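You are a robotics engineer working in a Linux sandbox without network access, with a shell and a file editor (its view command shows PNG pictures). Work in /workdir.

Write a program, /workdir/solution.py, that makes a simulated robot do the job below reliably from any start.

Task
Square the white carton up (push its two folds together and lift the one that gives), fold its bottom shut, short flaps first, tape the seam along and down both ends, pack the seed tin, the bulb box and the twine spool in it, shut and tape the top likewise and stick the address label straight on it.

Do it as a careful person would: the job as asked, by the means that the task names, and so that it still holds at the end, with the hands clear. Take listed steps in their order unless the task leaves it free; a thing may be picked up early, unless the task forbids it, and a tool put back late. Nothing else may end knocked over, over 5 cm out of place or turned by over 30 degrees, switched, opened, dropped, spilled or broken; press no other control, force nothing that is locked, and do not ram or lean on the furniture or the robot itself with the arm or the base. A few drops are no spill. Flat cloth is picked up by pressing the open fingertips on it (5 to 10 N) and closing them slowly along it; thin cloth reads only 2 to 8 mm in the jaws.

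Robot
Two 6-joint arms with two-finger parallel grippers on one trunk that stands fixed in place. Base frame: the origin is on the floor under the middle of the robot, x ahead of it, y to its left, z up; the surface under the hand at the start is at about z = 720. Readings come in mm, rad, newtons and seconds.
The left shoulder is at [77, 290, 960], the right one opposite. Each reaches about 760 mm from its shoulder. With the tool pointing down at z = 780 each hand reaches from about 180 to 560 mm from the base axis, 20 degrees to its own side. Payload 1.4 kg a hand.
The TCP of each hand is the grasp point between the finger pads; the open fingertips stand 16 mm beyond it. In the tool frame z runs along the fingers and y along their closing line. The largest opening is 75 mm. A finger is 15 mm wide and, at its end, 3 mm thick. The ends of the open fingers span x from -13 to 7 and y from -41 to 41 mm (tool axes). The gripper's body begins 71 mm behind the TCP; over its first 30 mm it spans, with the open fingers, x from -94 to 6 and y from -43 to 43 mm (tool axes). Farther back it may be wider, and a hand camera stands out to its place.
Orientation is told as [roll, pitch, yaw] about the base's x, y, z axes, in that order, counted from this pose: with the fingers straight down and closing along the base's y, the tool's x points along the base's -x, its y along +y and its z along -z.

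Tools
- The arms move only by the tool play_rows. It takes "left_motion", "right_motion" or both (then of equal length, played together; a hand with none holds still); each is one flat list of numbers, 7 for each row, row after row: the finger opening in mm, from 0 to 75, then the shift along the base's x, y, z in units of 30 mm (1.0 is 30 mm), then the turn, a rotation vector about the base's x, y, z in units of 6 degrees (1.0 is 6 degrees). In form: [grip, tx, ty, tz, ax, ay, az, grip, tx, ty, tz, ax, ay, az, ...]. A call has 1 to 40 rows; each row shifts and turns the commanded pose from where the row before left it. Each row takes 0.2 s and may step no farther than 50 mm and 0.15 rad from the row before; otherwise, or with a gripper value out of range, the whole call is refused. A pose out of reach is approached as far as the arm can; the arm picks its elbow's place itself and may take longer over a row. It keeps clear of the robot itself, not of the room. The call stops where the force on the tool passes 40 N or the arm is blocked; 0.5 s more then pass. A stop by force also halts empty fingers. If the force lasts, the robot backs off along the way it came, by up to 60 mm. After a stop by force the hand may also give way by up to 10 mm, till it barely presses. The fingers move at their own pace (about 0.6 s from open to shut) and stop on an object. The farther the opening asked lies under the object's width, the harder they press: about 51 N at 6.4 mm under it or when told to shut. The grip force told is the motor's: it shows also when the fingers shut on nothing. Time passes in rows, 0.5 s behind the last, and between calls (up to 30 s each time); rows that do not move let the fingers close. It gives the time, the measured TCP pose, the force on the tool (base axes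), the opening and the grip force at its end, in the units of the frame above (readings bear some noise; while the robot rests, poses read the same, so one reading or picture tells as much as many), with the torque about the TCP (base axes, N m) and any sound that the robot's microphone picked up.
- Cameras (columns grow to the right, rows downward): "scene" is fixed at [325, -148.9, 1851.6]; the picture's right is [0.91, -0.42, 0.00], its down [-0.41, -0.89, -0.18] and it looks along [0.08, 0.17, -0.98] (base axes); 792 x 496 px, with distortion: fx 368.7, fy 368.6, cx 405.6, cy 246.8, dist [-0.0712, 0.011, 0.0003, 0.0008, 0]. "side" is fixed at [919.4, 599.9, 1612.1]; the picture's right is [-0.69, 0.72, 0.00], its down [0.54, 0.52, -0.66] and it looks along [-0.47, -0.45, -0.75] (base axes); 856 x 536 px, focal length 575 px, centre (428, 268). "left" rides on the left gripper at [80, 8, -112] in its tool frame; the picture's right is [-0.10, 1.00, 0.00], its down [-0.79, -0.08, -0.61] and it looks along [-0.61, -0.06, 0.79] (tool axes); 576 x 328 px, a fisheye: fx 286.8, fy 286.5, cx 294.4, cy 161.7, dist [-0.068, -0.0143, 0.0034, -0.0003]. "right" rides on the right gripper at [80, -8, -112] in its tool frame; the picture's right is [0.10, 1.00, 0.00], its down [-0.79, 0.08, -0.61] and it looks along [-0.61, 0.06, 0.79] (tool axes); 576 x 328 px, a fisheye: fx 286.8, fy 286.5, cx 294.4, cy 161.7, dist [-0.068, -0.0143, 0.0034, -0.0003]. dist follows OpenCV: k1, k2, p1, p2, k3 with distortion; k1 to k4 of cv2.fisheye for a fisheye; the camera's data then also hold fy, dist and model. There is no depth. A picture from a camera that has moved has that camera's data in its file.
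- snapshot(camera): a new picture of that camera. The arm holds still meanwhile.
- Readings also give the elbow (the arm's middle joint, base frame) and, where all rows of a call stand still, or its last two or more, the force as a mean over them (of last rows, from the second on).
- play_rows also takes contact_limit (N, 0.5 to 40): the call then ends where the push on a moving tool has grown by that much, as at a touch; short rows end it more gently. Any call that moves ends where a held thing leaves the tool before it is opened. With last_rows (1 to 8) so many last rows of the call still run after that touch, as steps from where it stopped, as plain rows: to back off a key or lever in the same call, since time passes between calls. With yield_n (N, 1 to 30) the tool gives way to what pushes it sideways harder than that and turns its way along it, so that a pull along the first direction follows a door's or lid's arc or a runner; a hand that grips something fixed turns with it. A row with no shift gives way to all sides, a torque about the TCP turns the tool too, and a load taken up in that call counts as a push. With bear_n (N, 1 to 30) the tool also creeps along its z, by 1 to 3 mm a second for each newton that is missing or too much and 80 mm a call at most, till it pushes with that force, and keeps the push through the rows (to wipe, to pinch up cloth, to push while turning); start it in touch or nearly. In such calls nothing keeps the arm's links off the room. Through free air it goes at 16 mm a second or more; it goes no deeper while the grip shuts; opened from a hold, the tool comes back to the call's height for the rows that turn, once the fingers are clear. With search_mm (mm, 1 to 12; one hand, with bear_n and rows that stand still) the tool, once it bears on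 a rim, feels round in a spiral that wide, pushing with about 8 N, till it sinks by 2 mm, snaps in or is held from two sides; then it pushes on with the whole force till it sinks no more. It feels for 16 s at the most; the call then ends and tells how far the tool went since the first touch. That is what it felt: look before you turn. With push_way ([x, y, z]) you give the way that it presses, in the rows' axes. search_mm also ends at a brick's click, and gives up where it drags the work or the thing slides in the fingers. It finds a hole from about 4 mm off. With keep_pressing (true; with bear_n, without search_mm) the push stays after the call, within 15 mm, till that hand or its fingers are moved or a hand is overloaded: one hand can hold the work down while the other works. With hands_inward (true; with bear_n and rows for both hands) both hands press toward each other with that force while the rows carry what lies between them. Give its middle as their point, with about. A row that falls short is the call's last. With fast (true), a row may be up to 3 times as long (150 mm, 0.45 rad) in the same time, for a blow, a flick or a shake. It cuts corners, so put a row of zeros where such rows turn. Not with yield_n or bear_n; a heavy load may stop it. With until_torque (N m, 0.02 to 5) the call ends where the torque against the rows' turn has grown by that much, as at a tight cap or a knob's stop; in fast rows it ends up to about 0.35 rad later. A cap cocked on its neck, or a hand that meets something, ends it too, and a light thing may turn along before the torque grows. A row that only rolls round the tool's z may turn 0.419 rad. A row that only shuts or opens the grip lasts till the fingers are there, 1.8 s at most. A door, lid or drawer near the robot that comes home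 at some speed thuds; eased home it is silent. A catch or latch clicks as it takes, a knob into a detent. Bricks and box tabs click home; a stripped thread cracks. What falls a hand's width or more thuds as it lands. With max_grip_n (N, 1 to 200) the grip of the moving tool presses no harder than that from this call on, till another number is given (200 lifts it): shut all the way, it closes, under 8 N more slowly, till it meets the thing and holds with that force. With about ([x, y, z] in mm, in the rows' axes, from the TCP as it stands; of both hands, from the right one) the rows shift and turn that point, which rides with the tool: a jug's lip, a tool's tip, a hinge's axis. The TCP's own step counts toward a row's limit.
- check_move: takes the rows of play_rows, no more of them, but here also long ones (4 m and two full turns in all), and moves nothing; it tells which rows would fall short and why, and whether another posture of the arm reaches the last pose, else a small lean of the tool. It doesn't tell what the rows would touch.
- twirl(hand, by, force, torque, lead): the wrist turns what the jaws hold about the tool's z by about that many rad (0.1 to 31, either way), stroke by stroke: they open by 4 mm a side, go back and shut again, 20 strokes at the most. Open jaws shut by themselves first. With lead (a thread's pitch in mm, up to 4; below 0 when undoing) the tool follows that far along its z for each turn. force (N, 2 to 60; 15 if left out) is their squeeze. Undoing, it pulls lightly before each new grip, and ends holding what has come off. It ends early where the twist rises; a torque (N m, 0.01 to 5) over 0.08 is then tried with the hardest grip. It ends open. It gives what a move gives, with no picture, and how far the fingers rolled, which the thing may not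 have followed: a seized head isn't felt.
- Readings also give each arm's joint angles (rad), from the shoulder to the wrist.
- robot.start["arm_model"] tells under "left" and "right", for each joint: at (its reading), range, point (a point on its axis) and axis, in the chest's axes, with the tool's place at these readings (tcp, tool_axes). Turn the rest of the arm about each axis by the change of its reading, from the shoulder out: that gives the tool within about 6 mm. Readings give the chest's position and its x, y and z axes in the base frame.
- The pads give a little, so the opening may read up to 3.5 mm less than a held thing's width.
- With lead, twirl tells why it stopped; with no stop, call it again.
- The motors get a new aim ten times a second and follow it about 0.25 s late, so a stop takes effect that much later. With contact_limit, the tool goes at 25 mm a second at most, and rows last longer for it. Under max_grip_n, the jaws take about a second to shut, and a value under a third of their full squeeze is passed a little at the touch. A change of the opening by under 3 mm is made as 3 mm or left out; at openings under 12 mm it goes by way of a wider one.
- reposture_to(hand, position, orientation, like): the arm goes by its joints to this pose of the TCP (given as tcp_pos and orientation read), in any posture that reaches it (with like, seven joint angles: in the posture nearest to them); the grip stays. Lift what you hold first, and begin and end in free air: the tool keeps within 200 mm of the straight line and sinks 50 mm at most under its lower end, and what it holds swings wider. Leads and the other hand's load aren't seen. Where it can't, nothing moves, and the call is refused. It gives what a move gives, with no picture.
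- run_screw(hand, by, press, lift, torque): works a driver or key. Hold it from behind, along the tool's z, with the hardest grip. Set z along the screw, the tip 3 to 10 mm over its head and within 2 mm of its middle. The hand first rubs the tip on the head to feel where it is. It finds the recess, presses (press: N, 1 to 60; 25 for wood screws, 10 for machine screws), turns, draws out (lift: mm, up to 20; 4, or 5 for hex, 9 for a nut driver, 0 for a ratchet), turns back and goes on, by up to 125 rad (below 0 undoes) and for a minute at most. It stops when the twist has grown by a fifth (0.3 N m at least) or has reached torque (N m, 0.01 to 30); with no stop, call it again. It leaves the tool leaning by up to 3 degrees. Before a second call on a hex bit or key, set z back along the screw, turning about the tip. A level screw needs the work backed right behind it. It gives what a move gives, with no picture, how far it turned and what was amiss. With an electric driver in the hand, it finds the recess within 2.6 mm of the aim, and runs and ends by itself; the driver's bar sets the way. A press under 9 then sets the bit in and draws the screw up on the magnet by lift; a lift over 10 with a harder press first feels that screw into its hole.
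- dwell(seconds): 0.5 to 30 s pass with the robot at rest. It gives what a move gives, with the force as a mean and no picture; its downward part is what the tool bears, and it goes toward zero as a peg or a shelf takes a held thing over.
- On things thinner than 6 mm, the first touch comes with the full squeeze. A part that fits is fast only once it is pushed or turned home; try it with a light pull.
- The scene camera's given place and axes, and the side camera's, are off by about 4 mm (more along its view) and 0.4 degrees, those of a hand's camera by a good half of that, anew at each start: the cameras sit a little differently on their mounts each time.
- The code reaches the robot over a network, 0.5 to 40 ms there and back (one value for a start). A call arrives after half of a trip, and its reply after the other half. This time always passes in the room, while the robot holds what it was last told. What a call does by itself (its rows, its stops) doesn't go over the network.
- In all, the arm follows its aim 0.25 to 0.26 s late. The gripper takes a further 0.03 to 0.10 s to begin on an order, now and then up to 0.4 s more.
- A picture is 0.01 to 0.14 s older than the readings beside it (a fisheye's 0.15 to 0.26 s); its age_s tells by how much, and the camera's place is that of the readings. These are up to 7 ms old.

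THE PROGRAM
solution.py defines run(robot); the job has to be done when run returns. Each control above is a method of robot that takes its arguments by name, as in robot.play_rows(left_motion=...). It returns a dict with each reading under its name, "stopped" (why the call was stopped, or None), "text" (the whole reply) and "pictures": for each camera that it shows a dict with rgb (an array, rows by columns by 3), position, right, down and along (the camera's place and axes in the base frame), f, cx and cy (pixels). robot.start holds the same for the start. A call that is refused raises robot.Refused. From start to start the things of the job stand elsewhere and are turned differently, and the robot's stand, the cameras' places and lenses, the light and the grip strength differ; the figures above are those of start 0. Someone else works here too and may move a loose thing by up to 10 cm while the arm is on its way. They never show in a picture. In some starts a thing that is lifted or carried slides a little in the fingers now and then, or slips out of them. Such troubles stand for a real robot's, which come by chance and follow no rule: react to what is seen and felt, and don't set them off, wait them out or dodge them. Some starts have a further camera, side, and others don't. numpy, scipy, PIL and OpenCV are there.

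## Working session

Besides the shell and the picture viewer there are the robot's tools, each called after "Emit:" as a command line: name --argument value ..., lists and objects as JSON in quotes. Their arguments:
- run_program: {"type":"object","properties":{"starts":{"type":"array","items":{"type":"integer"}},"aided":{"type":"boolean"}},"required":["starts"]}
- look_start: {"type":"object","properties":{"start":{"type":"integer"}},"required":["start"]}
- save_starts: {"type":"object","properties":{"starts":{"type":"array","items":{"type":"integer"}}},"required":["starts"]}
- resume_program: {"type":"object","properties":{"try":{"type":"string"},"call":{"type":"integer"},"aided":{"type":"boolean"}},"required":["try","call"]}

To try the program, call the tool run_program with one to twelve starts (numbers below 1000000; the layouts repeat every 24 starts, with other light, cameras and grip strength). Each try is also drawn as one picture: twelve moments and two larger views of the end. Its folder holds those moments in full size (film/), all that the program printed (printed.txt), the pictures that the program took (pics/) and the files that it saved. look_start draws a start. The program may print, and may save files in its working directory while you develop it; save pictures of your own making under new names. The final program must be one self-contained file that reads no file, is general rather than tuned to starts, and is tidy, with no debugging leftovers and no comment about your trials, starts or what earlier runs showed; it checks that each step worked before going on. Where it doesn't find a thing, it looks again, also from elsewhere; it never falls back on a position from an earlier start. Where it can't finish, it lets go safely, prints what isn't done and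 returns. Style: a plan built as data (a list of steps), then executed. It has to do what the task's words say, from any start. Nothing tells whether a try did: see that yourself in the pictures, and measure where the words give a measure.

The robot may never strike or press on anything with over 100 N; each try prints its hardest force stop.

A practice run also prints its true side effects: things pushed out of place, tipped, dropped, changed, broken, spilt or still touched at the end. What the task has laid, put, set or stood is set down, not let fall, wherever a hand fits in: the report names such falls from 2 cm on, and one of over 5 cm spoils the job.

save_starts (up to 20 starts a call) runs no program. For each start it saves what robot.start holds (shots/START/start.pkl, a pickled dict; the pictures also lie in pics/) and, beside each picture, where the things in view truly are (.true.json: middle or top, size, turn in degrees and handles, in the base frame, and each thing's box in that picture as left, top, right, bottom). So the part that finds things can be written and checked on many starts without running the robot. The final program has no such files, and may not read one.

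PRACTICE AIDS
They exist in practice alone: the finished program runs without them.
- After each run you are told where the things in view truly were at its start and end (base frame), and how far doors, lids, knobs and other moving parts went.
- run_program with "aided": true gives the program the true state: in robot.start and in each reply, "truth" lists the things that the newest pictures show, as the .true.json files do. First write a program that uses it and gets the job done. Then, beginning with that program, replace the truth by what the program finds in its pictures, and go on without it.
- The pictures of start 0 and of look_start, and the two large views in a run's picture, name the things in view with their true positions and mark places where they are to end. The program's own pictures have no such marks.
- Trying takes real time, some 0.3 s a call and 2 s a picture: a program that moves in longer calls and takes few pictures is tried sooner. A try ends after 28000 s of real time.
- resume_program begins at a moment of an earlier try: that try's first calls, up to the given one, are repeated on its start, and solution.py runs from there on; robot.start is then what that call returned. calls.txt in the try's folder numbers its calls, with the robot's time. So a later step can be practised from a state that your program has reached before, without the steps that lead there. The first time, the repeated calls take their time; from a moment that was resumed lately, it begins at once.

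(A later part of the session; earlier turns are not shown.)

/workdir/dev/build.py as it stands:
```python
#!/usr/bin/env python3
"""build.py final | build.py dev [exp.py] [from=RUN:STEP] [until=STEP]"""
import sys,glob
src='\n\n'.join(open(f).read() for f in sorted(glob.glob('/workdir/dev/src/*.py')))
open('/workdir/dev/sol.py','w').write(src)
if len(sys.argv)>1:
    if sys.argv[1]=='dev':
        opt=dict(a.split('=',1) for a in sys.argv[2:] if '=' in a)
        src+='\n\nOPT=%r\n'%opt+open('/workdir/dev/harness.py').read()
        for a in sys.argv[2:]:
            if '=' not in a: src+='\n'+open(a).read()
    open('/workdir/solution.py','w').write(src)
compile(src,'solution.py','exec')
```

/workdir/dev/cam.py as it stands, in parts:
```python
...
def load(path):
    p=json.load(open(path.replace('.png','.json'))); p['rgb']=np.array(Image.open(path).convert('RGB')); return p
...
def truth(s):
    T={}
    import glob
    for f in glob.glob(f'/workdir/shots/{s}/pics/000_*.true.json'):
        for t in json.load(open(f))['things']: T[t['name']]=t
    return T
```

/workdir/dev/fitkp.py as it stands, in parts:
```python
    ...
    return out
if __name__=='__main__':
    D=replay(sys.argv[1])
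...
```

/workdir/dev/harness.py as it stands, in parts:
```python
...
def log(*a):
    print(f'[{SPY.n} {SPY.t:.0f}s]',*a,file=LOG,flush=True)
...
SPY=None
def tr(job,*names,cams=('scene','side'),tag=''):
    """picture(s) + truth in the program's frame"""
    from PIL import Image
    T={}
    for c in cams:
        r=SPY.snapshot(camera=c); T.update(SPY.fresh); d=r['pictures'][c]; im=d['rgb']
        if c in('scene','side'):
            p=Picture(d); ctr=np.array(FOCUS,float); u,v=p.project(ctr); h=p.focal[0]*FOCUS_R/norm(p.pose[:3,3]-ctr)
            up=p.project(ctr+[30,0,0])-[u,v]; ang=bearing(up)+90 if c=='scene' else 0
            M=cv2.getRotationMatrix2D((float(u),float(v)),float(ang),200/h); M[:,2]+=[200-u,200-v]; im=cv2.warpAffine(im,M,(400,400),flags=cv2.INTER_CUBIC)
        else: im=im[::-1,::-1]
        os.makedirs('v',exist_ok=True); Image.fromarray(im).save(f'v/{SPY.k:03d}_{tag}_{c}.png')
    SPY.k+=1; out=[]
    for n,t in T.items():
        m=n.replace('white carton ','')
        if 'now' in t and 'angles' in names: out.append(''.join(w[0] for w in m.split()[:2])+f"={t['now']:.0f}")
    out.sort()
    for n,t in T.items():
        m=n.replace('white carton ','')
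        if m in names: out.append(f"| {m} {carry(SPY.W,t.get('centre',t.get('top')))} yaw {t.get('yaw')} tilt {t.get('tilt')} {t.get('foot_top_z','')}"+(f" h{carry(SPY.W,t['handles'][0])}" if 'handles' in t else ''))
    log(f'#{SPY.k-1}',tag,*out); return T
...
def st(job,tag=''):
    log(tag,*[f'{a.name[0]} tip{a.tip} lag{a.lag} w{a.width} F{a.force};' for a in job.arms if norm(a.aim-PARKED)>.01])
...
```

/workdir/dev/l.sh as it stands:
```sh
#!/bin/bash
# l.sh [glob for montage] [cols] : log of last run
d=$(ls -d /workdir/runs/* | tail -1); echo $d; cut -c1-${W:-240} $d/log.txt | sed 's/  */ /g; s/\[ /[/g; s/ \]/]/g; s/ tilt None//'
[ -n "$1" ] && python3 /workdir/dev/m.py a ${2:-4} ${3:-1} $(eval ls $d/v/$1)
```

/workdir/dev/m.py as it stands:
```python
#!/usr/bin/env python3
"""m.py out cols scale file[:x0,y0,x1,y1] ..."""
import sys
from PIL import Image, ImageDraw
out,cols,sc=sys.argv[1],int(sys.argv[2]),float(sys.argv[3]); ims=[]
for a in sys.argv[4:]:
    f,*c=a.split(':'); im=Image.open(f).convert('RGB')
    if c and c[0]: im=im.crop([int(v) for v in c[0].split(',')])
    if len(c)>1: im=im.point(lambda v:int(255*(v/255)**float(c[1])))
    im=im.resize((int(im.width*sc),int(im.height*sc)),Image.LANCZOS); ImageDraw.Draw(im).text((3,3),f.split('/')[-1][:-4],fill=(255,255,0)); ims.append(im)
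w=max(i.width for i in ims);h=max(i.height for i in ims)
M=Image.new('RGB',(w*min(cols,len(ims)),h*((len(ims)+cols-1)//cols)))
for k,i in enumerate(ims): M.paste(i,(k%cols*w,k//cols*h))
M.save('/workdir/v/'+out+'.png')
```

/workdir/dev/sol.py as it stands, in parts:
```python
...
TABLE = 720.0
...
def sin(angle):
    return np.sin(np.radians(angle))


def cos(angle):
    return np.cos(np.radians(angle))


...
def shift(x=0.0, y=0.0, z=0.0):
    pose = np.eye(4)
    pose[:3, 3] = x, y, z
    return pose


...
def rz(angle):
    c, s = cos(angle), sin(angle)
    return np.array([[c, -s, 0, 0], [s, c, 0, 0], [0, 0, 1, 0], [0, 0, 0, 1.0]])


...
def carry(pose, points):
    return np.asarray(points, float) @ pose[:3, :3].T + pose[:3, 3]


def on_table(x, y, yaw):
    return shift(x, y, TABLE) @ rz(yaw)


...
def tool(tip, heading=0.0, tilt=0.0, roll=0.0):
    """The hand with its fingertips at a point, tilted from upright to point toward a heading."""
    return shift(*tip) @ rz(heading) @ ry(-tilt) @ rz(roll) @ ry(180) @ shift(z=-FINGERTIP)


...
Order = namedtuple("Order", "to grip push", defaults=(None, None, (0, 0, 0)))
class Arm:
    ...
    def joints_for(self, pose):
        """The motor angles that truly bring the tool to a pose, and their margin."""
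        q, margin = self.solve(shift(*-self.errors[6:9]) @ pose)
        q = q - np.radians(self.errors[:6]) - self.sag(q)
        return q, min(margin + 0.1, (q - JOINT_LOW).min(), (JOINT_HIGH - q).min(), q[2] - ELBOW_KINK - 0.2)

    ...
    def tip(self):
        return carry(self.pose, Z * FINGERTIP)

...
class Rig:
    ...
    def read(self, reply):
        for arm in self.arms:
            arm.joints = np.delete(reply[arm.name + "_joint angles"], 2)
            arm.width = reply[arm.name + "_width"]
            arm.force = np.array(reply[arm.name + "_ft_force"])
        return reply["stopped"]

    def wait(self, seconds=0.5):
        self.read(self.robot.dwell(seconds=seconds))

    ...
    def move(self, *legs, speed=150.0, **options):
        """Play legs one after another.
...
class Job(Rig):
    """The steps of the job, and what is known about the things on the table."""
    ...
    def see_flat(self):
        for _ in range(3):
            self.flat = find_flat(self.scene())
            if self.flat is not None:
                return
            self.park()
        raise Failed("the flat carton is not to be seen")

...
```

Emit:
resume_program --try "007_start9" --call 53 --aided true

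```text
start 9: the program ran to its end; ended at 82 s after 4 calls; force stops 0; side effects: gc label is still touched; picture: runs/010_start9/film.png
truly, at the start (base frame, mm): white carton middle [463.0, 48.0, 722.0], turned -80.0 degrees; seed tin middle [467.0, -377.0, 734.0], turned -94.0 degrees; white carton inside top [419.0, 40.0, 798.0], turned -80.0 degrees; bulb box middle [556.0, -482.0, 740.0], turned -179.0 degrees; twine spool middle [499.0, 547.0, 740.0], turned 79.0 degrees; address label middle [635.0, -251.0, 795.0], turned -99.0 degrees; red tape gun middle [598.0, 292.0, 749.0], turned 7.0 degrees
truly, at the end (base frame, mm): seed tin middle [467.0, -377.0, 734.0], turned -94.0 degrees; white carton inside top [419.0, 40.0, 798.0], turned -80.0 degrees; bulb box middle [556.0, -482.0, 740.0], turned -179.0 degrees; twine spool middle [499.0, 547.0, 740.0], turned 79.0 degrees; address label middle [635.0, -251.0, 796.0], turned -99.0 degrees; white carton left wall middle [458.0, 78.0, 728.0], turned to 2.0 degrees (shut 90.0, open 0.0); white carton right wall middle [494.0, -130.0, 724.0], turned to 2.0 degrees (shut 90.0, open 0.0); label feeder middle [660.0, -255.0, 757.0], turned -99.0 degrees; white carton left top flap middle [542.0, 92.0, 728.0], turned to 0.0 degrees (shut 90.0, open 0.0); white carton left bottom flap middle [374.0, 63.0, 728.0], turned to 0.0 degrees (shut 90.0, open 0.0); white carton right top flap middle [578.0, -115.0, 724.0], turned to -0.0 degrees (shut 90.0, open 0.0); white carton back wall middle [489.0, -100.0, 731.0], turned to 178.0 degrees (shut 90.0, open 0.0); white carton back top flap middle [577.0, -85.0, 731.0], turned to 0.0 degrees (shut 90.0, open 0.0); white carton front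 top flap middle [551.0, 63.0, 722.0], turned to 0.0 degrees (shut 90.0, open 0.0); white carton front bottom flap middle [376.0, 33.0, 722.0], turned to 0.0 degrees (shut 90.0, open 0.0); white carton right bottom flap middle [410.0, -144.0, 724.0], turned to -0.0 degrees (shut 90.0, open 0.0)
truly, parts that move: white carton left wall turns from 90 (shut) to 0 (open) degrees: 2 at the start, 2 to 2 on the way, 2 at the end; white carton right wall turns from 90 (shut) to 0 (open) degrees: 2 at the start, 2 to 2 on the way, 2 at the end; white carton left top flap turns from 90 (shut) to 0 (open) degrees: 0 at the start, 0 to 0 on the way, 0 at the end; white carton left bottom flap turns from 90 (shut) to 0 (open) degrees: 0 at the start, 0 to 0 on the way, 0 at the end; white carton back wall turns from 90 (shut) to 0 (open) degrees: 178 at the start, 178 to 178 on the way, 178 at the end; white carton back top flap turns from 90 (shut) to 0 (open) degrees: 0 at the start, 0 to 0 on the way, 0 at the end; white carton front top flap turns from 90 (shut) to 0 (open) degrees: 0 at the start, 0 to 0 on the way, 0 at the end; white carton front bottom flap turns from 90 (shut) to 0 (open) degrees: 0 at the start, 0 to 0 on the way, 0 at the end
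EXC
```

```bash
cd /workdir; dev/l.sh '00[0357]*side.png'
```

```text
/workdir/runs/010_start9
[53 72s] == step 3 square
[55 80s] STOP stopped in row 31 (right hand): the arm was blocked (hand on something outside); the commanded pose is now the measured one
[57 82s] Traceback (most recent call last):
 File "solution.py", line 634, in run
 log('== step',i,step[0]); step[1](job,*step[2:])
 ~~~~~~~^^^^^^^^^^^^^^^
 File "solution.py", line 642, in square
 j.move({L:Order(hl(-192,60),50),R:Order(hr(200,60),0)},{L:hl(-192,4),R:hr(200,4),'speed':40}); st(j,'down')
 ~~~~~~^^^^^^^^^^^^^^^^^^^^^^^^^^^^^^^^^^^^^^^^^^^^^^^^^^^^^^^^^^^^^^^^^^^^^^^^^^^^^^^^^^^^^^^
 File "solution.py", line 361, in move
 raise Failed(f"a move was stopped ({stopped})")
<run_path>.Failed: a move was stopped (stopped in row 31 (right hand): the arm was blocked (hand on something outside); the commanded pose is now the measured one)
ls: cannot access '/workdir/runs/010_start9/v/00[0357]*side.png': No such file or directory
Traceback (most recent call last):
  File "/workdir/dev/m.py", line 11, in <module>
    w=max(i.width for i in ims);h=max(i.height for i in ims)
ValueError: max() iterable argument is empty
```

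View /workdir/v/a.png

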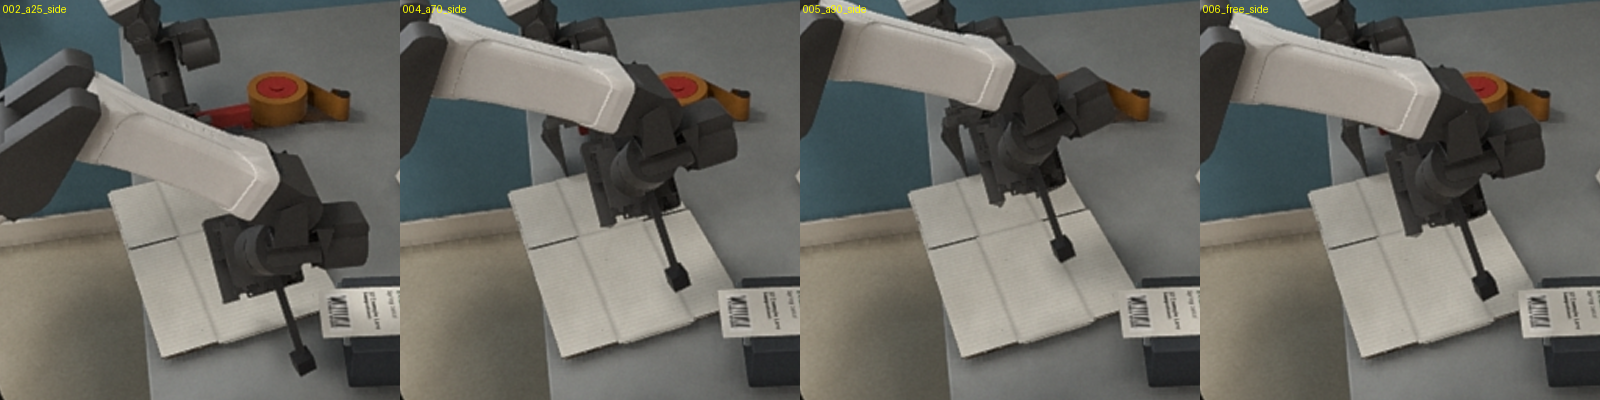

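```bash
cd /workdir; cat dev/cam.py | tail -12; cat > dev/lay.py <<'E'
import sys,json,glob; sys.path.insert(0,'/workdir/dev')
from sol import *
def layout(s):
    T={}
    for f in sorted(glob.glob(f'/workdir/shots/{s}/pics/*.true.json')):
        for t in json.load(open(f))['things']: T[t['name']]=t
    P=lambda n:on_table(*T[n].get('centre',T[n].get('top'))[:2],T[n]['yaw'])
    d=dict(flat=P('white carton inside')@shift(75,44.3),tin=P('seed tin'),bulb=P('bulb box'),spool=P('twine spool'),gun=P('red tape gun'),label=P('address label'))
    d['feeder']=P('label feeder') if 'label feeder' in T else d['label']@shift(0,26)
    return d
if __name__=='__main__':
    S=.22; W,H=int(1400*S),int(720*S); ims=[]
    for s in range(24):
        L=layout(s); im=np.full((H,W,3),255,np.uint8)
        px=lambda p:np.int32(np.stack([(700-p[...,1])*S,(920-p[...,0])*S],-1)*16)
        for x in range(300,901,100): cv2.line(im,tuple(px(np.array([x,700.]))),tuple(px(np.array([x,-700.]))),(225,225,225),1,shift=4)
        for y in range(-600,601,200): cv2.line(im,tuple(px(np.array([0.,y]))),tuple(px(np.array([1000.,y]))),(225,225,225) if y else (150,150,150),1,shift=4)
        def box(P,x0,x1,y0,y1,c): cv2.polylines(im,[px(carry(P,[[x0,y0,0],[x1,y0,0],[x1,y1,0],[x0,y1,0]]))],True,c,1,cv2.LINE_AA,shift=4)
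        box(L['flat'],-180,180,-126,126,(0,0,0)); box(L['flat'],172,180,-50,50,(0,0,255)); box(L['tin'],-47,47,-28,28,(0,150,0)); box(L['bulb'],-52,52,-28,28,(150,0,150)); box(L['spool'],-22,22,-22,22,(0,130,200)); box(L['feeder'],-60,60,-59,59,(200,0,0)); box(L['label'],-38,38,-57,57,(200,150,0))
        box(L['gun'],-153,-20,-27,-6,(0,0,255)); box(L['gun'],-18,90,-46,62,(0,0,255)); box(L['gun'],90,153,-62,-20,(0,0,255))
        cv2.putText(im,str(s),(2,14),0,.5,(0,0,0)); im[-1]=im[:,-1]=0; ims.append(im)
    cv2.imwrite('/workdir/v/a.png',np.vstack([np.hstack(ims[i:i+4]) for i in range(0,24,4)]))
E
python3 dev/lay.py
```

```text
    X,Y=np.meshgrid(xs,ys,indexing='ij')
    uv=project(p,np.stack([X,Y,np.full_like(X,z)],-1)).astype(np.float32)
    return cv2.remap(p['rgb'],uv[...,0],uv[...,1],cv2.INTER_CUBIC)
def load(path):
    p=json.load(open(path.replace('.png','.json'))); p['rgb']=np.array(Image.open(path).convert('RGB')); return p
def start(s): return pickle.load(open(f'/workdir/shots/{s}/start.pkl','rb'))
def truth(s):
    T={}
    import glob
    for f in glob.glob(f'/workdir/shots/{s}/pics/000_*.true.json'):
        for t in json.load(open(f))['things']: T[t['name']]=t
    return TTraceback (most recent call last):
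  File "/workdir/dev/lay.py", line 14, in <module>
    L=layout(s); im=np.full((H,W,3),255,np.uint8)
  File "/workdir/dev/lay.py", line 8, in layout
    d=dict(flat=P('white carton inside')@shift(75,44.3),tin=P('seed tin'),bulb=P('bulb box'),spool=P('twine spool'),gun=P('red tape gun'),label=P('address label'))
                                                                                                                        ~^^^^^^^^^^^^^^^^
  File "/workdir/dev/lay.py", line 7, in <lambda>
    P=lambda n:on_table(*T[n].get('centre',T[n].get('top'))[:2],T[n]['yaw'])
                         ~^^^
KeyError: 'red tape gun'
```

View /workdir/v/a.png

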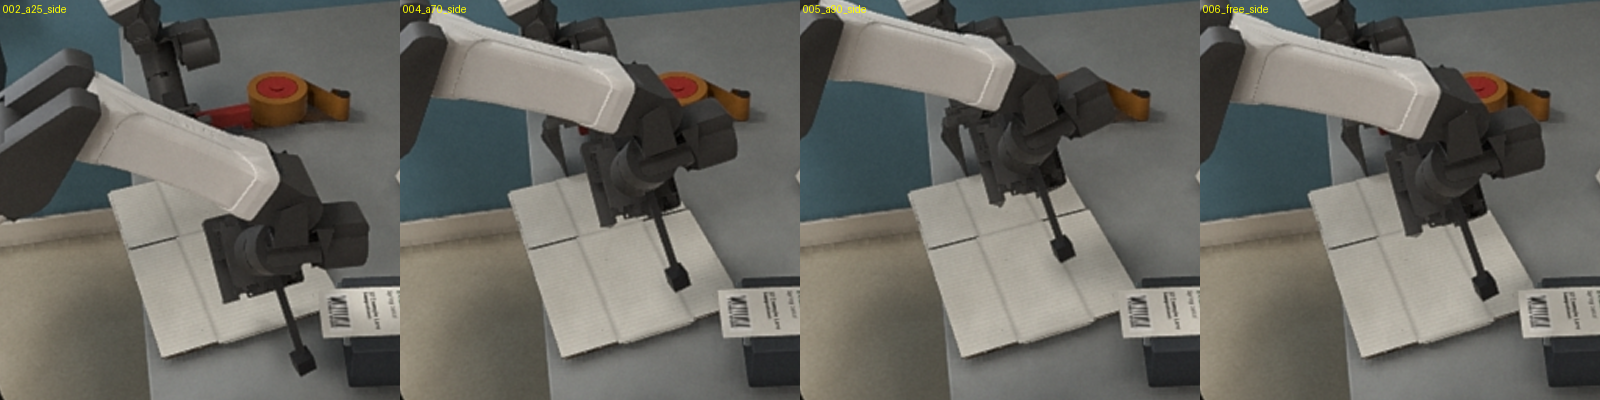

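```bash
cd /workdir; rm v/a.png; sed -i "s/,T\[n\]\['yaw'\])$/,T[n]['yaw']) if n in T else on_table(2000,0,0)/" dev/lay.py; sed -i 's#^d=\$(ls#rm -f /workdir/v/a.png; d=$(ls#' dev/l.sh; python3 dev/lay.py
```

```text
(no output)
```

View /workdir/v/a.png

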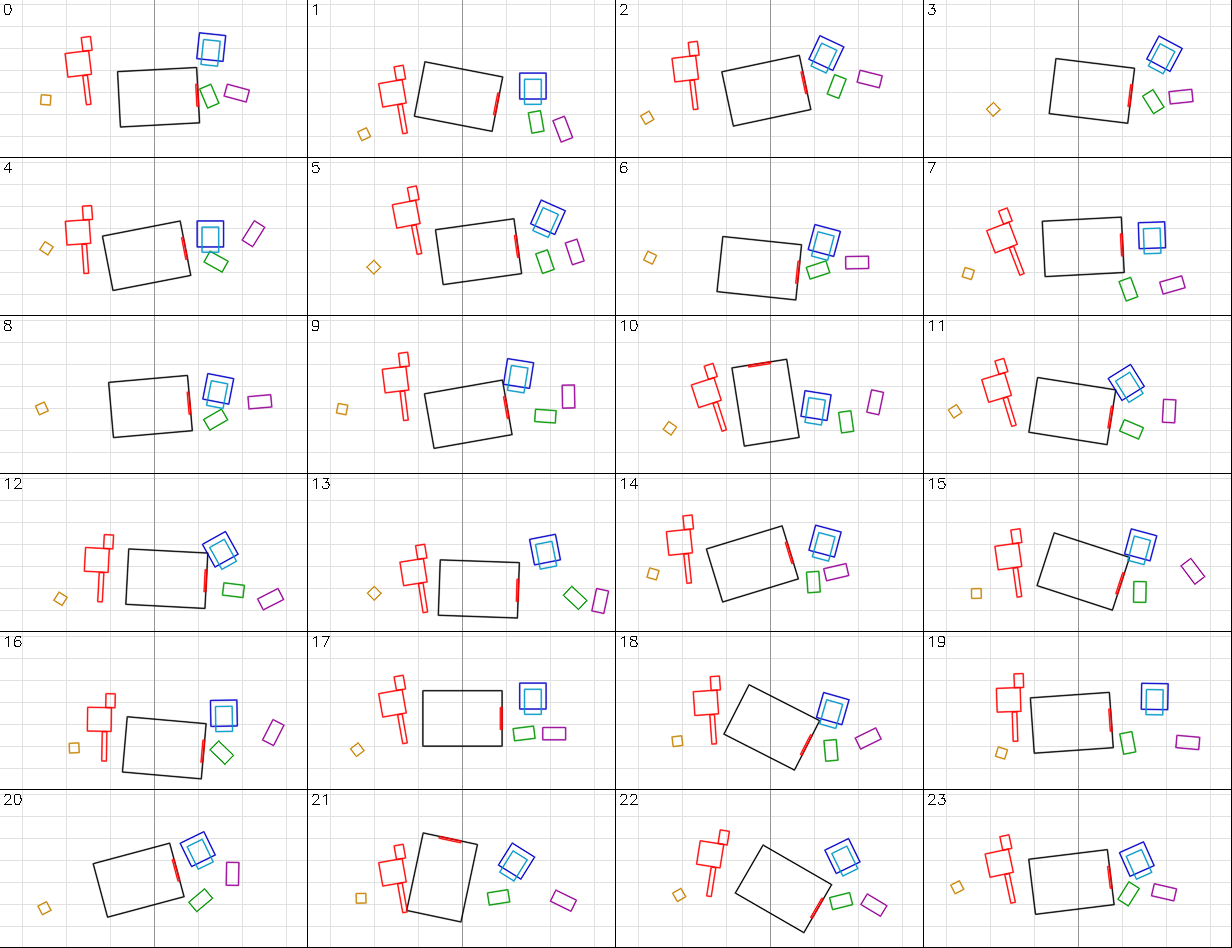

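```bash
cd /workdir; cat dev/gunsearch.py; python3 - <<'E'
import sys; sys.path.insert(0,'dev')
from cam import *
T=truth(9)
for n in T:
    if 'carton ' not in n: print(T[n])
E
ls v | tr '\n' ' '
```

```text
import sys; sys.path.insert(0,'/workdir/dev')
from sol import *
def grasp(phi,u=-80,flip=0): return shift(u-141,-16.7+50,0)@rz(180*flip)@ry(-phi)@ry(180)   # tool in roller frame (u,v,w)
def gun(c,psi,s,z,th): return shift(*c,0)@rz(psi)@shift(s,0,z)@ry(-th)@rz(180)@rx(90)
def ranges(a,c,psi,G,s,z):
    return [th for th in range(-30,135,5) if a.solve(gun(c,psi,s,z,th)@G)[1]>0.08]
def best(a,c,psi,G,s,z,lo,hi): return max(a.solve(gun(c,psi,s,z,th)@G)[1] for th in range(lo,hi+1,10))
if __name__=='__main__':
  for name,side in(('left',1),('right',-1)):
    a=Arm(name,side)
    for flip in (0,1):
      out=[]
      for phi in ((0,15,30,45,60) if not flip else (-45,-30,-15,0,15)):
        G=grasp(phi,flip=flip)
        for psi in range(-180,180,15):
          for c in ((450,0),(450,60*side)):
            m=min(min(best(a,c,psi,G,-117,top-45,90,120),best(a,c,psi,G,-110,top+12,60,110),best(a,c,psi,G,0,top+12,30,100),best(a,c,psi,G,117,top,10,30),best(a,c,psi,G,117,top-45,10,30),best(a,c,psi,G,117,top-45,55,55)) for top in (824,899))
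            out.append((round(float(m),2),phi,psi,c))
      print(name,flip,sorted(out,reverse=True)[:16])
{'name': 'white carton', 'centre': [463.0, 48.0, 722.0], 'size': [210.0, 101.0, 4.0], 'yaw': -80.0, 'tilt': 0, 'foot_top_z': [720.0, 723.0], 'box': [122, 135, 152, 180]}
{'name': 'seed tin', 'centre': [467.0, -377.0, 734.0], 'size': [95.0, 56.0, 28.0], 'yaw': -94.0, 'tilt': 0, 'foot_top_z': [720.0, 748.0], 'box': [13, 173, 35, 196]}
{'name': 'bulb box', 'centre': [556.0, -482.0, 740.0], 'size': [105.0, 55.0, 40.0], 'yaw': -179.0, 'tilt': 0, 'foot_top_z': [720.0, 760.0], 'box': [13, 188, 39, 224]}
{'name': 'twine spool', 'centre': [499.0, 547.0, 740.0], 'size': [52.0, 52.0, 40.0], 'yaw': 79.0, 'tilt': 0, 'foot_top_z': [720.0, 760.0], 'box': [349, 150, 372, 190]}
{'name': 'address label', 'centre': [635.0, -251.0, 795.0], 'size': [76.0, 114.0, 0.0], 'yaw': -99.0, 'tilt': 0, 'foot_top_z': [794.0, 796.0], 'box': [45, 225, 76, 255]}
{'name': 'red tape gun', 'centre': [598.0, 292.0, 749.0], 'size': [307.0, 125.0, 58.0], 'yaw': 7.0, 'tilt': 0, 'foot_top_z': [720.0, 778.0], 'handles': [[507.0, 263.0, 749.0]], 'box': [177, 159, 267, 279]}
a.png b.png 
```

```bash
cd /workdir; cat > dev/e1.py <<'E'
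def square(j):
    j.see_flat(); F=j.flat; L,R=j.arms; ex=F[:3,0]
    hl=lambda x,z,t=36: F@tool((x,0,z),0,t); hr=lambda x,z,t=48: F@tool((x,0,z),180,t)
    j.move({L:Order(hl(-192,60),50),R:Order(hr(200,60),50)},{L:hl(-192,4),R:hr(200,5),'speed':40}); st(j,'down')
    for f in (7,12,18):
        j.move({L:Order(hl(-192,2),push=-4*Z),R:hr(184,5)},{L:Order(hl(-190,2),push=-f*Z+f*.7*ex),R:Order(hr(176,5),push=-f*ex),'rows':6},speed=30); st(j,'in'); tr(j,'inside','angles',tag='in',cams=('side','right'))
        j.move({R:Order(hr(175,20),push=-f*ex+2*Z)},speed=10); st(j,'up'); T=tr(j,'inside','angles',tag='up',cams=('side','right'))
        if T['white carton back wall']['now']<176: break
        j.move({R:hr(200,25)},{R:hr(200,5)},speed=40)
    for a0,a1 in ((6,15),(15,25),(25,45),(45,70),(70,90)):
        j.move(*[{R:Order(hr(26+150*cos(a),5+150*sin(a)-a*a/250),push=-f*ex*max(0,1-a/45)),L:Order(hl(-190,2,36+a*.1),push=-8*Z+f*.5*ex*max(0,1-a/45))} for a in np.linspace(a0,a1,4)[1:]],speed=30); st(j,a1); tr(j,'inside','angles',tag=f'a{a1}')
    j.move({R:hr(100,120)},speed=50); j.wait(2); tr(j,'inside','angles',tag='free')
STEPS=[('begin',Job.begin),('cal',Job.calibrate_arms),('gauge',gauge),('square',square)]
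E
python3 dev/build.py dev dev/e1.py from=007_start9:3
```

```text
(no output)
```

Emit:
resume_program --try "007_start9" --call 53 --aided true

```text
start 9: the program ran to its end; ended at 125 s after 43 calls; force stops 0; side effects: none; picture: runs/011_start9/film.png
truly, at the start (base frame, mm): white carton middle [463.0, 48.0, 722.0], turned -80.0 degrees; seed tin middle [467.0, -377.0, 734.0], turned -94.0 degrees; white carton inside top [419.0, 40.0, 798.0], turned -80.0 degrees; bulb box middle [556.0, -482.0, 740.0], turned -179.0 degrees; twine spool middle [499.0, 547.0, 740.0], turned 79.0 degrees; address label middle [635.0, -251.0, 795.0], turned -99.0 degrees; red tape gun middle [598.0, 292.0, 749.0], turned 7.0 degrees
truly, at the end (base frame, mm): seed tin middle [467.0, -377.0, 734.0], turned -94.0 degrees; white carton inside top [418.0, 35.0, 798.0], turned -81.0 degrees; bulb box middle [556.0, -482.0, 740.0], turned -179.0 degrees; twine spool middle [499.0, 547.0, 740.0], turned 79.0 degrees; address label middle [635.0, -251.0, 795.0], turned -99.0 degrees; white carton left wall middle [457.0, 72.0, 728.0], turned to 2.0 degrees (shut 90.0, open 0.0); white carton left top flap middle [541.0, 86.0, 728.0], turned to 0.0 degrees (shut 90.0, open 0.0); white carton left bottom flap middle [373.0, 58.0, 728.0], turned to 0.0 degrees (shut 90.0, open 0.0); white carton back wall middle [486.0, -106.0, 731.0], turned to 178.0 degrees (shut 90.0, open 0.0); white carton right wall middle [491.0, -135.0, 724.0], turned to 2.0 degrees (shut 90.0, open 0.0); white carton front top flap middle [549.0, 57.0, 722.0], turned to 0.1 degrees (shut 90.0, open 0.0); white carton front bottom flap middle [374.0, 28.0, 722.0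], turned to 0.0 degrees (shut 90.0, open 0.0); white carton right top flap middle [575.0, -121.0, 724.0], turned to 0.1 degrees (shut 90.0, open 0.0); white carton back top flap middle [574.0, -91.0, 731.0], turned to 0.2 degrees (shut 90.0, open 0.0); white carton right bottom flap middle [407.0, -149.0, 724.0], turned to 0.1 degrees (shut 90.0, open 0.0); white carton back bottom flap middle [399.0, -120.0, 731.0], turned to 0.2 degrees (shut 90.0, open 0.0)
truly, parts that move: white carton left wall turns from 90 (shut) to 0 (open) degrees: 2 at the start, 2 to 2 on the way, 2 at the end; white carton right wall turns from 90 (shut) to 0 (open) degrees: 2 at the start, 2 to 2 on the way, 2 at the end; white carton left top flap turns from 90 (shut) to 0 (open) degrees: 0 at the start, 0 to 0 on the way, 0 at the end; white carton left bottom flap turns from 90 (shut) to 0 (open) degrees: 0 at the start, 0 to 0 on the way, 0 at the end; white carton back wall turns from 90 (shut) to 0 (open) degrees: 178 at the start, 178 to 178 on the way, 178 at the end; white carton right bottom flap turns from 90 (shut) to 0 (open) degrees: -0 at the start, -0 to 0.1 on the way, 0.1 at the end; white carton front top flap turns from 90 (shut) to 0 (open) degrees: 0 at the start, 0 to 0.1 on the way, 0.1 at the end; white carton front bottom flap turns from 90 (shut) to 0 (open) degrees: 0 at the start, 0 to 0 on the way, 0 at the end
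```

```bash
cd /workdir; dev/l.sh '00[01]*right.png'
```

```text
/workdir/runs/011_start9
[53 72s] == step 3 square
[56 83s] down l tip[436.6 165.4 725.3] lag[-0.3 -1.2 -1.3] w50.0 F[0.6 1.2 1.1]; r tip[504. -222.6 727.7] lag[-0.2 0.6 -2.8] w50.0 F[0. -0.6 1.5];
[57 86s] in l tip[435.8 164.5 722.9] lag[0.8 -2.3 -0.9] w50.0 F[-5. 7.2 11.5]; r tip[497.5 -194.5 724.5] lag[2.1 -3.8 0.4] w50.0 F[6.9 -7.7 -2.];
[59 86s] #0 in bb=0 bt=0 bw=178 fb=0 ft=0 lb=0 lt=0 lw=2 rb=-0 rt=-0 rw=2 | inside [410.9 50.3 798.] yaw -80.0 
[60 88s] up l tip[436.5 157.3 723.] lag[0.2 5. -1.] w50.0 F[-2.2 4.1 7.7]; r tip[484.8 -161.6 750.1] lag[14.7 -35.7 -10.2] w50.0 F[5.9 -1.1 -2.9];
[62 88s] #1 up bb=0 bt=0 bw=178 fb=0 ft=0 lb=0 lt=0 lw=2 rb=-0 rt=-0 rw=2 | inside [411.9 43.3 798.] yaw -80.0 
[64 93s] in l tip[435.7 156.3 722.5] lag[1. 5.9 -0.5] w49.9 F[-3. 8.4 13.3]; r tip[500.5 -193.7 733.] lag[-0.9 -4.6 -8.1] w50.0 F[9.5 -13.6 1.8];
[66 93s] #2 in bb=0 bt=0 bw=178 fb=0 ft=0 lb=0 lt=0 lw=2 rb=-0 rt=-0 rw=2 | inside [411.9 42.3 798.] yaw -80.0 
[67 96s] up l tip[436.1 156.2 722.7] lag[0.6 6. -0.7] w50.0 F[-3.7 9.7 14.6]; r tip[497.9 -193.8 741.1] lag[1.5 -3.6 -1.1] w50.0 F[5.3 -13.4 -3.];
[69 96s] #3 up bb=0 bt=0 bw=178 fb=0 ft=0 lb=0 lt=0 lw=2 rb=-0 rt=-0 rw=2 | inside [410.9 44.3 800.] yaw -81.0 
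[71 101s] in l tip[434.9 155.9 722.1] lag[1.8 6.3 -0.1] w49.9 F[-3.4 11.8 18.3]; r tip[497.4 -195.9 725.4] lag[2.2 -2.4 -0.5] w50.0 F[6.8 -18.8 -2.];
[73 101s] #4 in bb=0 bt=0 bw=178 fb=0 ft=0 lb=0 lt=0 lw=2 rb=-0 rt=-0 rw=2 | inside [411.9 42.3 798.] yaw -80.0 
[74 104s] up l tip[434.9 155.9 722.1] lag[1.8 6.3 -0.1] w49.9 F[-3.4 13.5 19.5]; r tip[494. -193.6 740.1] lag[5.5 -3.7 -0.2] w50.0 F[4.3 -17.9 -2.7];
[76 104s] #5 up bb=0 bt=0 bw=178 fb=0 ft=0 lb=0 lt=0 lw=2 rb=-0 rt=-0 rw=2 | inside [410.9 44.3 801.] yaw -80.0 
[78 109s] 15 l tip[435.7 148.9 722.6] lag[1. 13.3 -0.7] w50.0 F[2.4 3.8 9.5]; r tip[473.4 -135.2 776.1] lag[25.4 -58. -13.3] w50.0 F[3.8 -0.9 -2.8];
[80 109s] #6 a15 bb=0 bt=0 bw=178 fb=0 ft=0 lb=0 lt=0 lw=2 rb=0 rt=0 rw=2 | inside [411.9 36.3 798.] yaw -81.0 
[81 111s] 25 l tip[436.5 149.8 722.9] lag[0.2 12.5 -0.9] w49.9 F[1.4 2. 10.1]; r tip[479.4 -141.9 797.7] lag[17.9 -42.6 -11.8] w50.0 F[6.9 -0.8 -2.5];
[83 111s] #7 a25 bb=0 bt=0 bw=178 fb=0 ft=0 lb=0 lt=0 lw=2 rb=0 rt=0 rw=2 | inside [411.9 36.3 798.] yaw -81.0 
[84 114s] 45 l tip[436.6 153.2 722.] lag[0.1 9. -0.] w49.9 F[1.4 -3.1 8.9]; r tip[493.2 -152. 821.2] lag[-1.1 -3. 1.7] w50.0 F[6.7 -1.4 -1.6];
[86 114s] #8 a45 bb=0 bt=0 bw=178 fb=0 ft=0 lb=0 lt=0 lw=2 rb=0 rt=0 rw=2 | inside [411.9 36.3 798.] yaw -81.0 
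[87 117s] 70 l tip[437.2 153.8 722.2] lag[-0.5 8.5 -0.2] w49.9 F[2.6 -2.1 9.1]; r tip[482.2 -97.6 845.5] lag[0.4 -3.5 0.8] w50.0 F[8. -0.1 -0.4];
[89 117s] #9 a70 bb=0 bt=0 bw=178 fb=0 ft=0 lb=0 lt=0 lw=2 rb=0 rt=0 rw=2 | inside [411.9 36.3 798.] yaw -81.0 
[90 120s] 90 l tip[437.1 154.5 722.3] lag[-0.4 7.7 -0.3] w49.9 F[1.7 -3.2 7.5]; r tip[473.6 -53.1 835.6] lag[0.1 2.5 6.9] w50.0 F[6.4 0.3 -0.1];
[92 120s] #10 a90 bb=0 bt=0 bw=178 fb=0 ft=0 lb=0 lt=0 lw=2 rb=0 rt=0 rw=2 | inside [411.9 36.3 798.] yaw -81.0 
[96 125s] #11 free bb=0 bt=0 bw=178 fb=0 ft=0 lb=0 lt=0 lw=2 rb=0 rt=0 rw=2 | inside [411.9 36.3 798.] yaw -81.0 
[96 125s] == end 4
```

```bash
cd /workdir; python3 - <<'E'
p='dev/harness.py'; s=open(p).read()
s=s.replace('''if 'now' in t and 'angles' in names: out.append(''.join(w[0] for w in m.split()[:2])+f"={t['now']:.0f}")''','''if 'now' in t and 'angles' in names and abs(t['now'])>.5: out.append(''.join(w[0] for w in m.split()[:2])+f"={t['now']:g}")''')
open(p,'w').write(s)
E
python3 - <<'E'
import sys; sys.path.insert(0,'/workdir/dev')
from cam import *
T=truth(9)
for n in ('white carton left wall','white carton right wall','white carton back wall','white carton back top flap'): print(T.get(n))
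E
cat > dev/e1.py <<'E'
def square(j):
    j.see_flat(); F=j.flat; L,R=j.arms; ex=F[:3,0]
    hl=lambda x,z,t=25: F@tool((x,0,z),0,t); hr=lambda x,z,t=40: F@tool((x,0,z),180,t)
    j.move({L:Order(hl(-190,60),50),R:Order(hr(200,60),50)},{L:hl(-190,4),R:hr(200,4),'speed':40}); st(j,'down')
    j.move({L:Order(hl(-190,2),push=-4*Z),R:hr(184,3)},speed=30)
    for f,z in ((12,3),(16,20),(20,20),(24,20),(28,20),(32,20),(36,20)):
        j.move({L:Order(hl(-190,2),push=-8*Z+f*ex),R:Order(hr(178,z),push=-f*ex),'rows':6},speed=10); st(j,f); T=tr(j,'inside','angles',tag='in',cams=('side','right'))
        if T['white carton back wall']['now']<170: break
    j.move({R:hr(200,120)},speed=50); j.wait(2); tr(j,'inside','angles',tag='free')
STEPS=[('begin',Job.begin),('cal',Job.calibrate_arms),('gauge',gauge),('square',square)]
E
python3 dev/build.py dev dev/e1.py from=007_start9:3
```

```text
None
None
None
None
```

Emit:
resume_program --try "007_start9" --call 53 --aided true

```text
start 9: the program ran to its end; ended at 98 s after 20 calls; force stops 0; side effects: gc carton right is still touched; gc carton back is still touched; gc carton left is still touched; picture: runs/012_start9/film.png
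truly, at the start (base frame, mm): white carton middle [463.0, 48.0, 722.0], turned -80.0 degrees; seed tin middle [467.0, -377.0, 734.0], turned -94.0 degrees; white carton inside top [419.0, 40.0, 798.0], turned -80.0 degrees; bulb box middle [556.0, -482.0, 740.0], turned -179.0 degrees; twine spool middle [499.0, 547.0, 740.0], turned 79.0 degrees; address label middle [635.0, -251.0, 795.0], turned -99.0 degrees; red tape gun middle [598.0, 292.0, 749.0], turned 7.0 degrees
truly, at the end (base frame, mm): white carton middle [464.0, -48.0, 733.0], turned -81.0 degrees; seed tin middle [467.0, -377.0, 734.0], turned -94.0 degrees; bulb box middle [556.0, -482.0, 740.0], turned -179.0 degrees; twine spool middle [499.0, 547.0, 740.0], turned 79.0 degrees; address label middle [635.0, -251.0, 795.0], turned -99.0 degrees; white carton left wall middle [453.0, 13.0, 807.0], turned to 59.5 degrees (shut 90.0, open 0.0); white carton right wall middle [487.0, -196.0, 785.0], turned to 59.5 degrees (shut 90.0, open 0.0); white carton right top flap middle [571.0, -183.0, 786.0], turned to -0.0 degrees (shut 90.0, open 0.0); white carton left bottom flap middle [369.0, 0.0, 806.0], turned to -0.0 degrees (shut 90.0, open 0.0); white carton left top flap middle [537.0, 27.0, 808.0], turned to -0.0 degrees (shut 90.0, open 0.0); white carton back wall middle [476.0, -135.0, 858.0], turned to 120.5 degrees (shut 90.0, open 0.0); white carton back top flap middle [564.0, -121.0, 859.0], turned to -0.0 degrees (shut 90.0, open 0.0); white carton right bottom flap middle [403.0, -209.0, 783.0], turned to -0.0 degrees (shut 90.0, open 0.0); white carton front bottom flap middle [376.0, -62.0, 732.0], turned to 0.0 degrees (shut 90.0, open 0.0); white carton front top flap middle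 [552.0, -33.0, 734.0], turned to 0.0 degrees (shut 90.0, open 0.0); white carton back bottom flap middle [389.0, -149.0, 857.0], turned to -0.0 degrees (shut 90.0, open 0.0)
truly, parts that move: white carton left wall turns from 90 (shut) to 0 (open) degrees: 2 at the start, 2 to 59.5 on the way, 59.5 at the end; white carton right wall turns from 90 (shut) to 0 (open) degrees: 2 at the start, 2 to 59.5 on the way, 59.5 at the end; white carton left top flap turns from 90 (shut) to 0 (open) degrees: 0 at the start, 0 to 0 on the way, -0 at the end; white carton left bottom flap turns from 90 (shut) to 0 (open) degrees: 0 at the start, 0 to 0 on the way, -0 at the end; white carton back wall turns from 90 (shut) to 0 (open) degrees: 178 at the start, 120.5 to 178 on the way, 120.5 at the end; white carton right bottom flap turns from 90 (shut) to 0 (open) degrees: -0 at the start, -0 to -0 on the way, -0 at the end; white carton front top flap turns from 90 (shut) to 0 (open) degrees: 0 at the start, 0 to 0 on the way, 0 at the end; white carton front bottom flap turns from 90 (shut) to 0 (open) degrees: 0 at the start, 0 to 0 on the way, 0 at the end
```

```bash
cd /workdir; dev/l.sh '00[15]*right.png'
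```

```text
/workdir/runs/012_start9
[53 72s] == step 3 square
[56 82s] down l tip[434.3 162.5 723.4] lag[2.4 -0.3 0.6] w50.0 F[-0.2 0.8 0.9]; r tip[505.4 -221.7 726.5] lag[-1.7 -0.2 -2.6] w50.0 F[0.4 -0.6 2.2];
[58 86s] 12 l tip[434.1 158. 722.] lag[2.6 4.2 -0.] w50.0 F[-1.8 11.8 10.5]; r tip[498.9 -198.5 724.] lag[1.1 -1.7 -1.1] w50.0 F[8.4 -12.2 -0.9];
[60 86s] #0 in bw=178 lw=2 rw=2 | inside [412.9 44.3 799.] yaw -80.0 
[61 88s] 16 l tip[434.7 157.3 722.2] lag[2. 4.9 -0.2] w50.0 F[-1.8 15.5 14.4]; r tip[495.7 -196.4 738.] lag[4.3 -3.9 2.] w50.0 F[1.9 -14.4 -2.4];
[63 88s] #1 in bw=172.6 lw=7.4 rw=7.4 | inside [411.9 44.3 798.] yaw -80.0 
[64 90s] 20 l tip[434.6 155.5 722.5] lag[2.1 6.7 -0.5] w50.0 F[-0.9 19.5 12.2]; r tip[495.7 -194. 741.6] lag[4.3 -6.2 -1.6] w50.0 F[2.1 -18. -1.7];
[66 90s] #2 in bw=171.5 lw=8.5 rw=8.5 | inside [411.9 44.3 798.] yaw -80.0 
[67 92s] 24 l tip[434.6 153.9 722.7] lag[2.1 8.3 -0.7] w50.0 F[-5.4 22.4 11.9]; r tip[495.6 -191.1 745.3] lag[4.4 -9.1 -5.4] w50.2 F[5.5 -23. -0.3];
[69 92s] #3 in bw=169.9 lw=10.1 rw=10.1 | inside [411.9 43.3 798.] yaw -80.0 
[73 98s] #4 free bw=120.5 lw=59.5 rw=59.5 | inside [413.8 -60.7 809.] yaw -81.0 
[73 98s] == end 4
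```

```bash
cd /workdir; cat > dev/e1.py <<'E'
def peek():
    SPY.snapshot(camera='side'); T=SPY.fresh
    t=SPY.truth['white carton inside']; F=SPY.W@shift(*t['top'][:2],TABLE)@rz(t['yaw'])@shift(75,44.3)
    a=[T[n]['now'] for n in('white carton left wall','white carton right wall') if n in T]+[180-T[n]['now'] for n in ('white carton back wall',) if n in T]
    return F,round(a[0],1),t['top'][2]
def square(j):
    L,R=j.arms
    for cfg in ((25,0,50,20),(15,0,50,20),(25,0,50,40),(30,90,0,20),(30,90,0,32),(12,180,50,20)):
        F,a,_=peek(); ex=F[:3,0]; out=[a]
        hl=lambda x,z: F@tool((x,0,z),0,cfg[0],cfg[1]); hr=lambda x,z: F@tool((x,0,z),180,cfg[3])
        j.move({L:Order(L.joints_for(hl(-190,90))[0],cfg[2]),R:Order(hr(200,60),50)},{L:hl(-190,4),R:hr(200,4),'speed':60},{L:Order(hl(-190,1),push=-5*Z),R:hr(186,3),'speed':30})
        for f,z in ((8,3),(8,18),(14,18),(20,18),(27,18)):
            j.move({L:Order(hl(-190,1),push=-8*Z+f*ex*.8),R:Order(hr(180,z),push=-f*ex),'rows':4},speed=15); _,a,h=peek(); out.append((f,a,h,round(R.tip[2]-TABLE)))
            if a>5: break
        j.move({L:hl(-192,2),R:hr(190,18),'rows':4},{L:hl(-195,90),R:hr(205,60)}); out.append(peek()[1])
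        j.move({R:hr(20,60)},{R:hr(20,20),'speed':60},{R:Order(hr(20,12),push=-6*Z),'speed':20},{R:hr(20,60)})
        log(cfg,out)
STEPS=[('begin',Job.begin),('cal',Job.calibrate_arms),('gauge',gauge),('square',square)]
E
python3 dev/build.py dev dev/e1.py from=007_start9:3
```

```text
(no output)
```

Emit:
resume_program --try "007_start9" --call 53 --aided true

```text
start 9: the program ran to its end; ended at 72 s after 1 calls; force stops 0; side effects: none; picture: runs/013_start9/film.png
truly, at the start (base frame, mm): white carton middle [463.0, 48.0, 722.0], turned -80.0 degrees; seed tin middle [467.0, -377.0, 734.0], turned -94.0 degrees; white carton inside top [419.0, 40.0, 798.0], turned -80.0 degrees; bulb box middle [556.0, -482.0, 740.0], turned -179.0 degrees; twine spool middle [499.0, 547.0, 740.0], turned 79.0 degrees; address label middle [635.0, -251.0, 795.0], turned -99.0 degrees; red tape gun middle [598.0, 292.0, 749.0], turned 7.0 degrees
truly, at the end (base frame, mm): seed tin middle [467.0, -377.0, 734.0], turned -94.0 degrees; white carton inside top [419.0, 40.0, 798.0], turned -80.0 degrees; bulb box middle [556.0, -482.0, 740.0], turned -179.0 degrees; twine spool middle [499.0, 547.0, 740.0], turned 79.0 degrees; address label middle [635.0, -251.0, 795.0], turned -99.0 degrees
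EXC
```

```bash
cd /workdir; dev/l.sh
```

```text
/workdir/runs/013_start9
[53 72s] == step 3 square
[54 72s] Traceback (most recent call last):
 File "solution.py", line 634, in run
 log('== step',i,step[0]); step[1](job,*step[2:])
 ~~~~~~~^^^^^^^^^^^^^^^
 File "solution.py", line 647, in square
 F,a,_=peek(); ex=F[:3,0]; out=[a]
 ~~~~^^
 File "solution.py", line 643, in peek
 return F,round(a[0],1),t['top'][2]
 ~^^^
IndexError: list index out of range
```

```bash
cd /workdir; sed -i 's/round(a\[0\],1)/round((a+[-1])[0],1)/' dev/e1.py; python3 dev/build.py dev dev/e1.py from=007_start9:3
```

```text
(no output)
```

Emit:
resume_program --try "007_start9" --call 53 --aided true

```text
start 9: the program ran to its end; ended at 171 s after 73 calls; force stops 0; side effects: none; picture: runs/014_start9/film.png
truly, at the start (base frame, mm): white carton middle [463.0, 48.0, 722.0], turned -80.0 degrees; seed tin middle [467.0, -377.0, 734.0], turned -94.0 degrees; white carton inside top [419.0, 40.0, 798.0], turned -80.0 degrees; bulb box middle [556.0, -482.0, 740.0], turned -179.0 degrees; twine spool middle [499.0, 547.0, 740.0], turned 79.0 degrees; address label middle [635.0, -251.0, 795.0], turned -99.0 degrees; red tape gun middle [598.0, 292.0, 749.0], turned 7.0 degrees
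truly, at the end (base frame, mm): seed tin middle [467.0, -377.0, 734.0], turned -94.0 degrees; white carton inside top [357.0, -50.0, 798.0], turned -59.0 degrees; bulb box middle [556.0, -482.0, 740.0], turned -179.0 degrees; twine spool middle [499.0, 547.0, 740.0], turned 79.0 degrees; address label middle [635.0, -251.0, 795.0], turned -99.0 degrees; white carton back wall middle [472.0, -157.0, 731.0], turned to 178.0 degrees (shut 90.0, open 0.0); white carton back top flap middle [548.0, -112.0, 731.0], turned to 0.2 degrees (shut 90.0, open 0.0); white carton right wall middle [487.0, -183.0, 724.0], turned to 2.0 degrees (shut 90.0, open 0.0); white carton front top flap middle [472.0, 18.0, 722.0], turned to 0.0 degrees (shut 90.0, open 0.0); white carton left wall middle [380.0, -2.0, 728.0], turned to 2.0 degrees (shut 90.0, open 0.0); white carton back bottom flap middle [395.0, -202.0, 731.0], turned to 0.1 degrees (shut 90.0, open 0.0); white carton left top flap middle [453.0, 42.0, 729.0], turned to -0.6 degrees (shut 90.0, open 0.0); white carton right bottom flap middle [414.0, -226.0, 724.0], turned to -0.0 degrees (shut 90.0, open 0.0); white carton front bottom flap middle [319.0, -73.0, 722.0], turned to 0.0 degrees (shut 90.0, open 0.0); white carton left bottom flap middle [307.0, -45.0, 728.0], turned to 0.0 degrees (shut 90.0, open 0.0); label feeder middle [660.0, -255.0, 757.0], turned -99.0 degrees
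truly, parts that move: white carton left wall turns from 90 (shut) to 0 (open) degrees: 2 at the start, 2 to 7.4 on the way, 2 at the end; white carton right wall turns from 90 (shut) to 0 (open) degrees: 2 at the start, 2 to 6.3 on the way, 2 at the end; white carton left top flap turns from 90 (shut) to 0 (open) degrees: 0 at the start, -0.6 to 0 on the way, -0.6 at the end; white carton left bottom flap turns from 90 (shut) to 0 (open) degrees: 0 at the start, 0 to 0 on the way, 0 at the end; white carton back wall turns from 90 (shut) to 0 (open) degrees: 178 at the start, 172.6 to 178 on the way, 178 at the end; white carton right bottom flap turns from 90 (shut) to 0 (open) degrees: -0 at the start, -0 to -0 on the way, -0 at the end; white carton front top flap turns from 90 (shut) to 0 (open) degrees: 0 at the start, 0 to 0.2 on the way, 0 at the end; white carton front bottom flap turns from 90 (shut) to 0 (open) degrees: 0 at the start, 0 to 0 on the way, 0 at the end
EXC
```

```bash
cd /workdir; dev/l.sh
```

```text
/workdir/runs/014_start9
[53 72s] == step 3 square
[67 95s] (25, 0, 50, 20) [-1, (8, 2.0, 798.0, 6), (8, 2.0, 800.0, 13), (14, 2.0, 801.0, 16), (20, 6.3, 798.0, 18), 2.0]
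[82 113s] (15, 0, 50, 20) [2.0, (8, 2.0, 798.0, 9), (8, 2.0, 798.0, 19), (14, 2.0, 798.0, 26), (20, 2.0, 798.0, 34), (27, 2.0, 799.0, 47), 2.0]
[95 131s] (25, 0, 50, 40) [2.0, (8, 2.0, 799.0, 4), (8, 2.0, 801.0, 13), (14, 2.0, 802.0, 16), (20, 7.4, 798.0, 19), 2.0]
[110 152s] (30, 90, 0, 20) [2.0, (8, 2.0, 800.0, 10), (8, 2.0, 800.0, 18), (14, 2.0, 799.0, 23), (20, 2.0, 798.0, 32), (27, 2.0, 799.0, 44), 2.0]
[125 171s] (30, 90, 0, 32) [2.0, (8, 2.0, 798.0, 26), (8, 2.0, 798.0, 35), (14, 2.0, 798.0, 45), (20, 2.0, 799.0, 56), (27, 2.0, 799.0, 72), 2.0]
[126 171s] 
 File "solution.py", line 370, in rows
 for index, poses in enumerate(zip(*(arm.follow(order, count) for arm, order in zip(moving, orders)))):
 ~~~^^^^^^^^^^^^^^^^^^^^^^^^^^^^^^^^^^^^^^^^^^^^^^^^^^^^^^^^^^^^^^^^^^^
 File "solution.py", line 370, in <genexpr>
 for index, poses in enumerate(zip(*(arm.follow(order, count) for arm, order in zip(moving, orders)))):
 ~~~~~~~~~~^^^^^^^^^^^^^^
 File "solution.py", line 299, in follow
 path = np.array([self.aim] + self.leg(self.aim, self.aim if order.to is None else order.to, count))
 ~~~~~~~~^^^^^^^^^^^^^^^^^^^^^^^^^^^^^^^^^^^^^^^^^^^^^^^^^^^^^^^^^^^^^
 File "solution.py", line 287, in leg
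 raise Failed(f"the {self.name} hand cannot reach {target[:3, 3].round()}")
<run_path>.Failed: the left hand cannot reach [328. 76. 740.]
```

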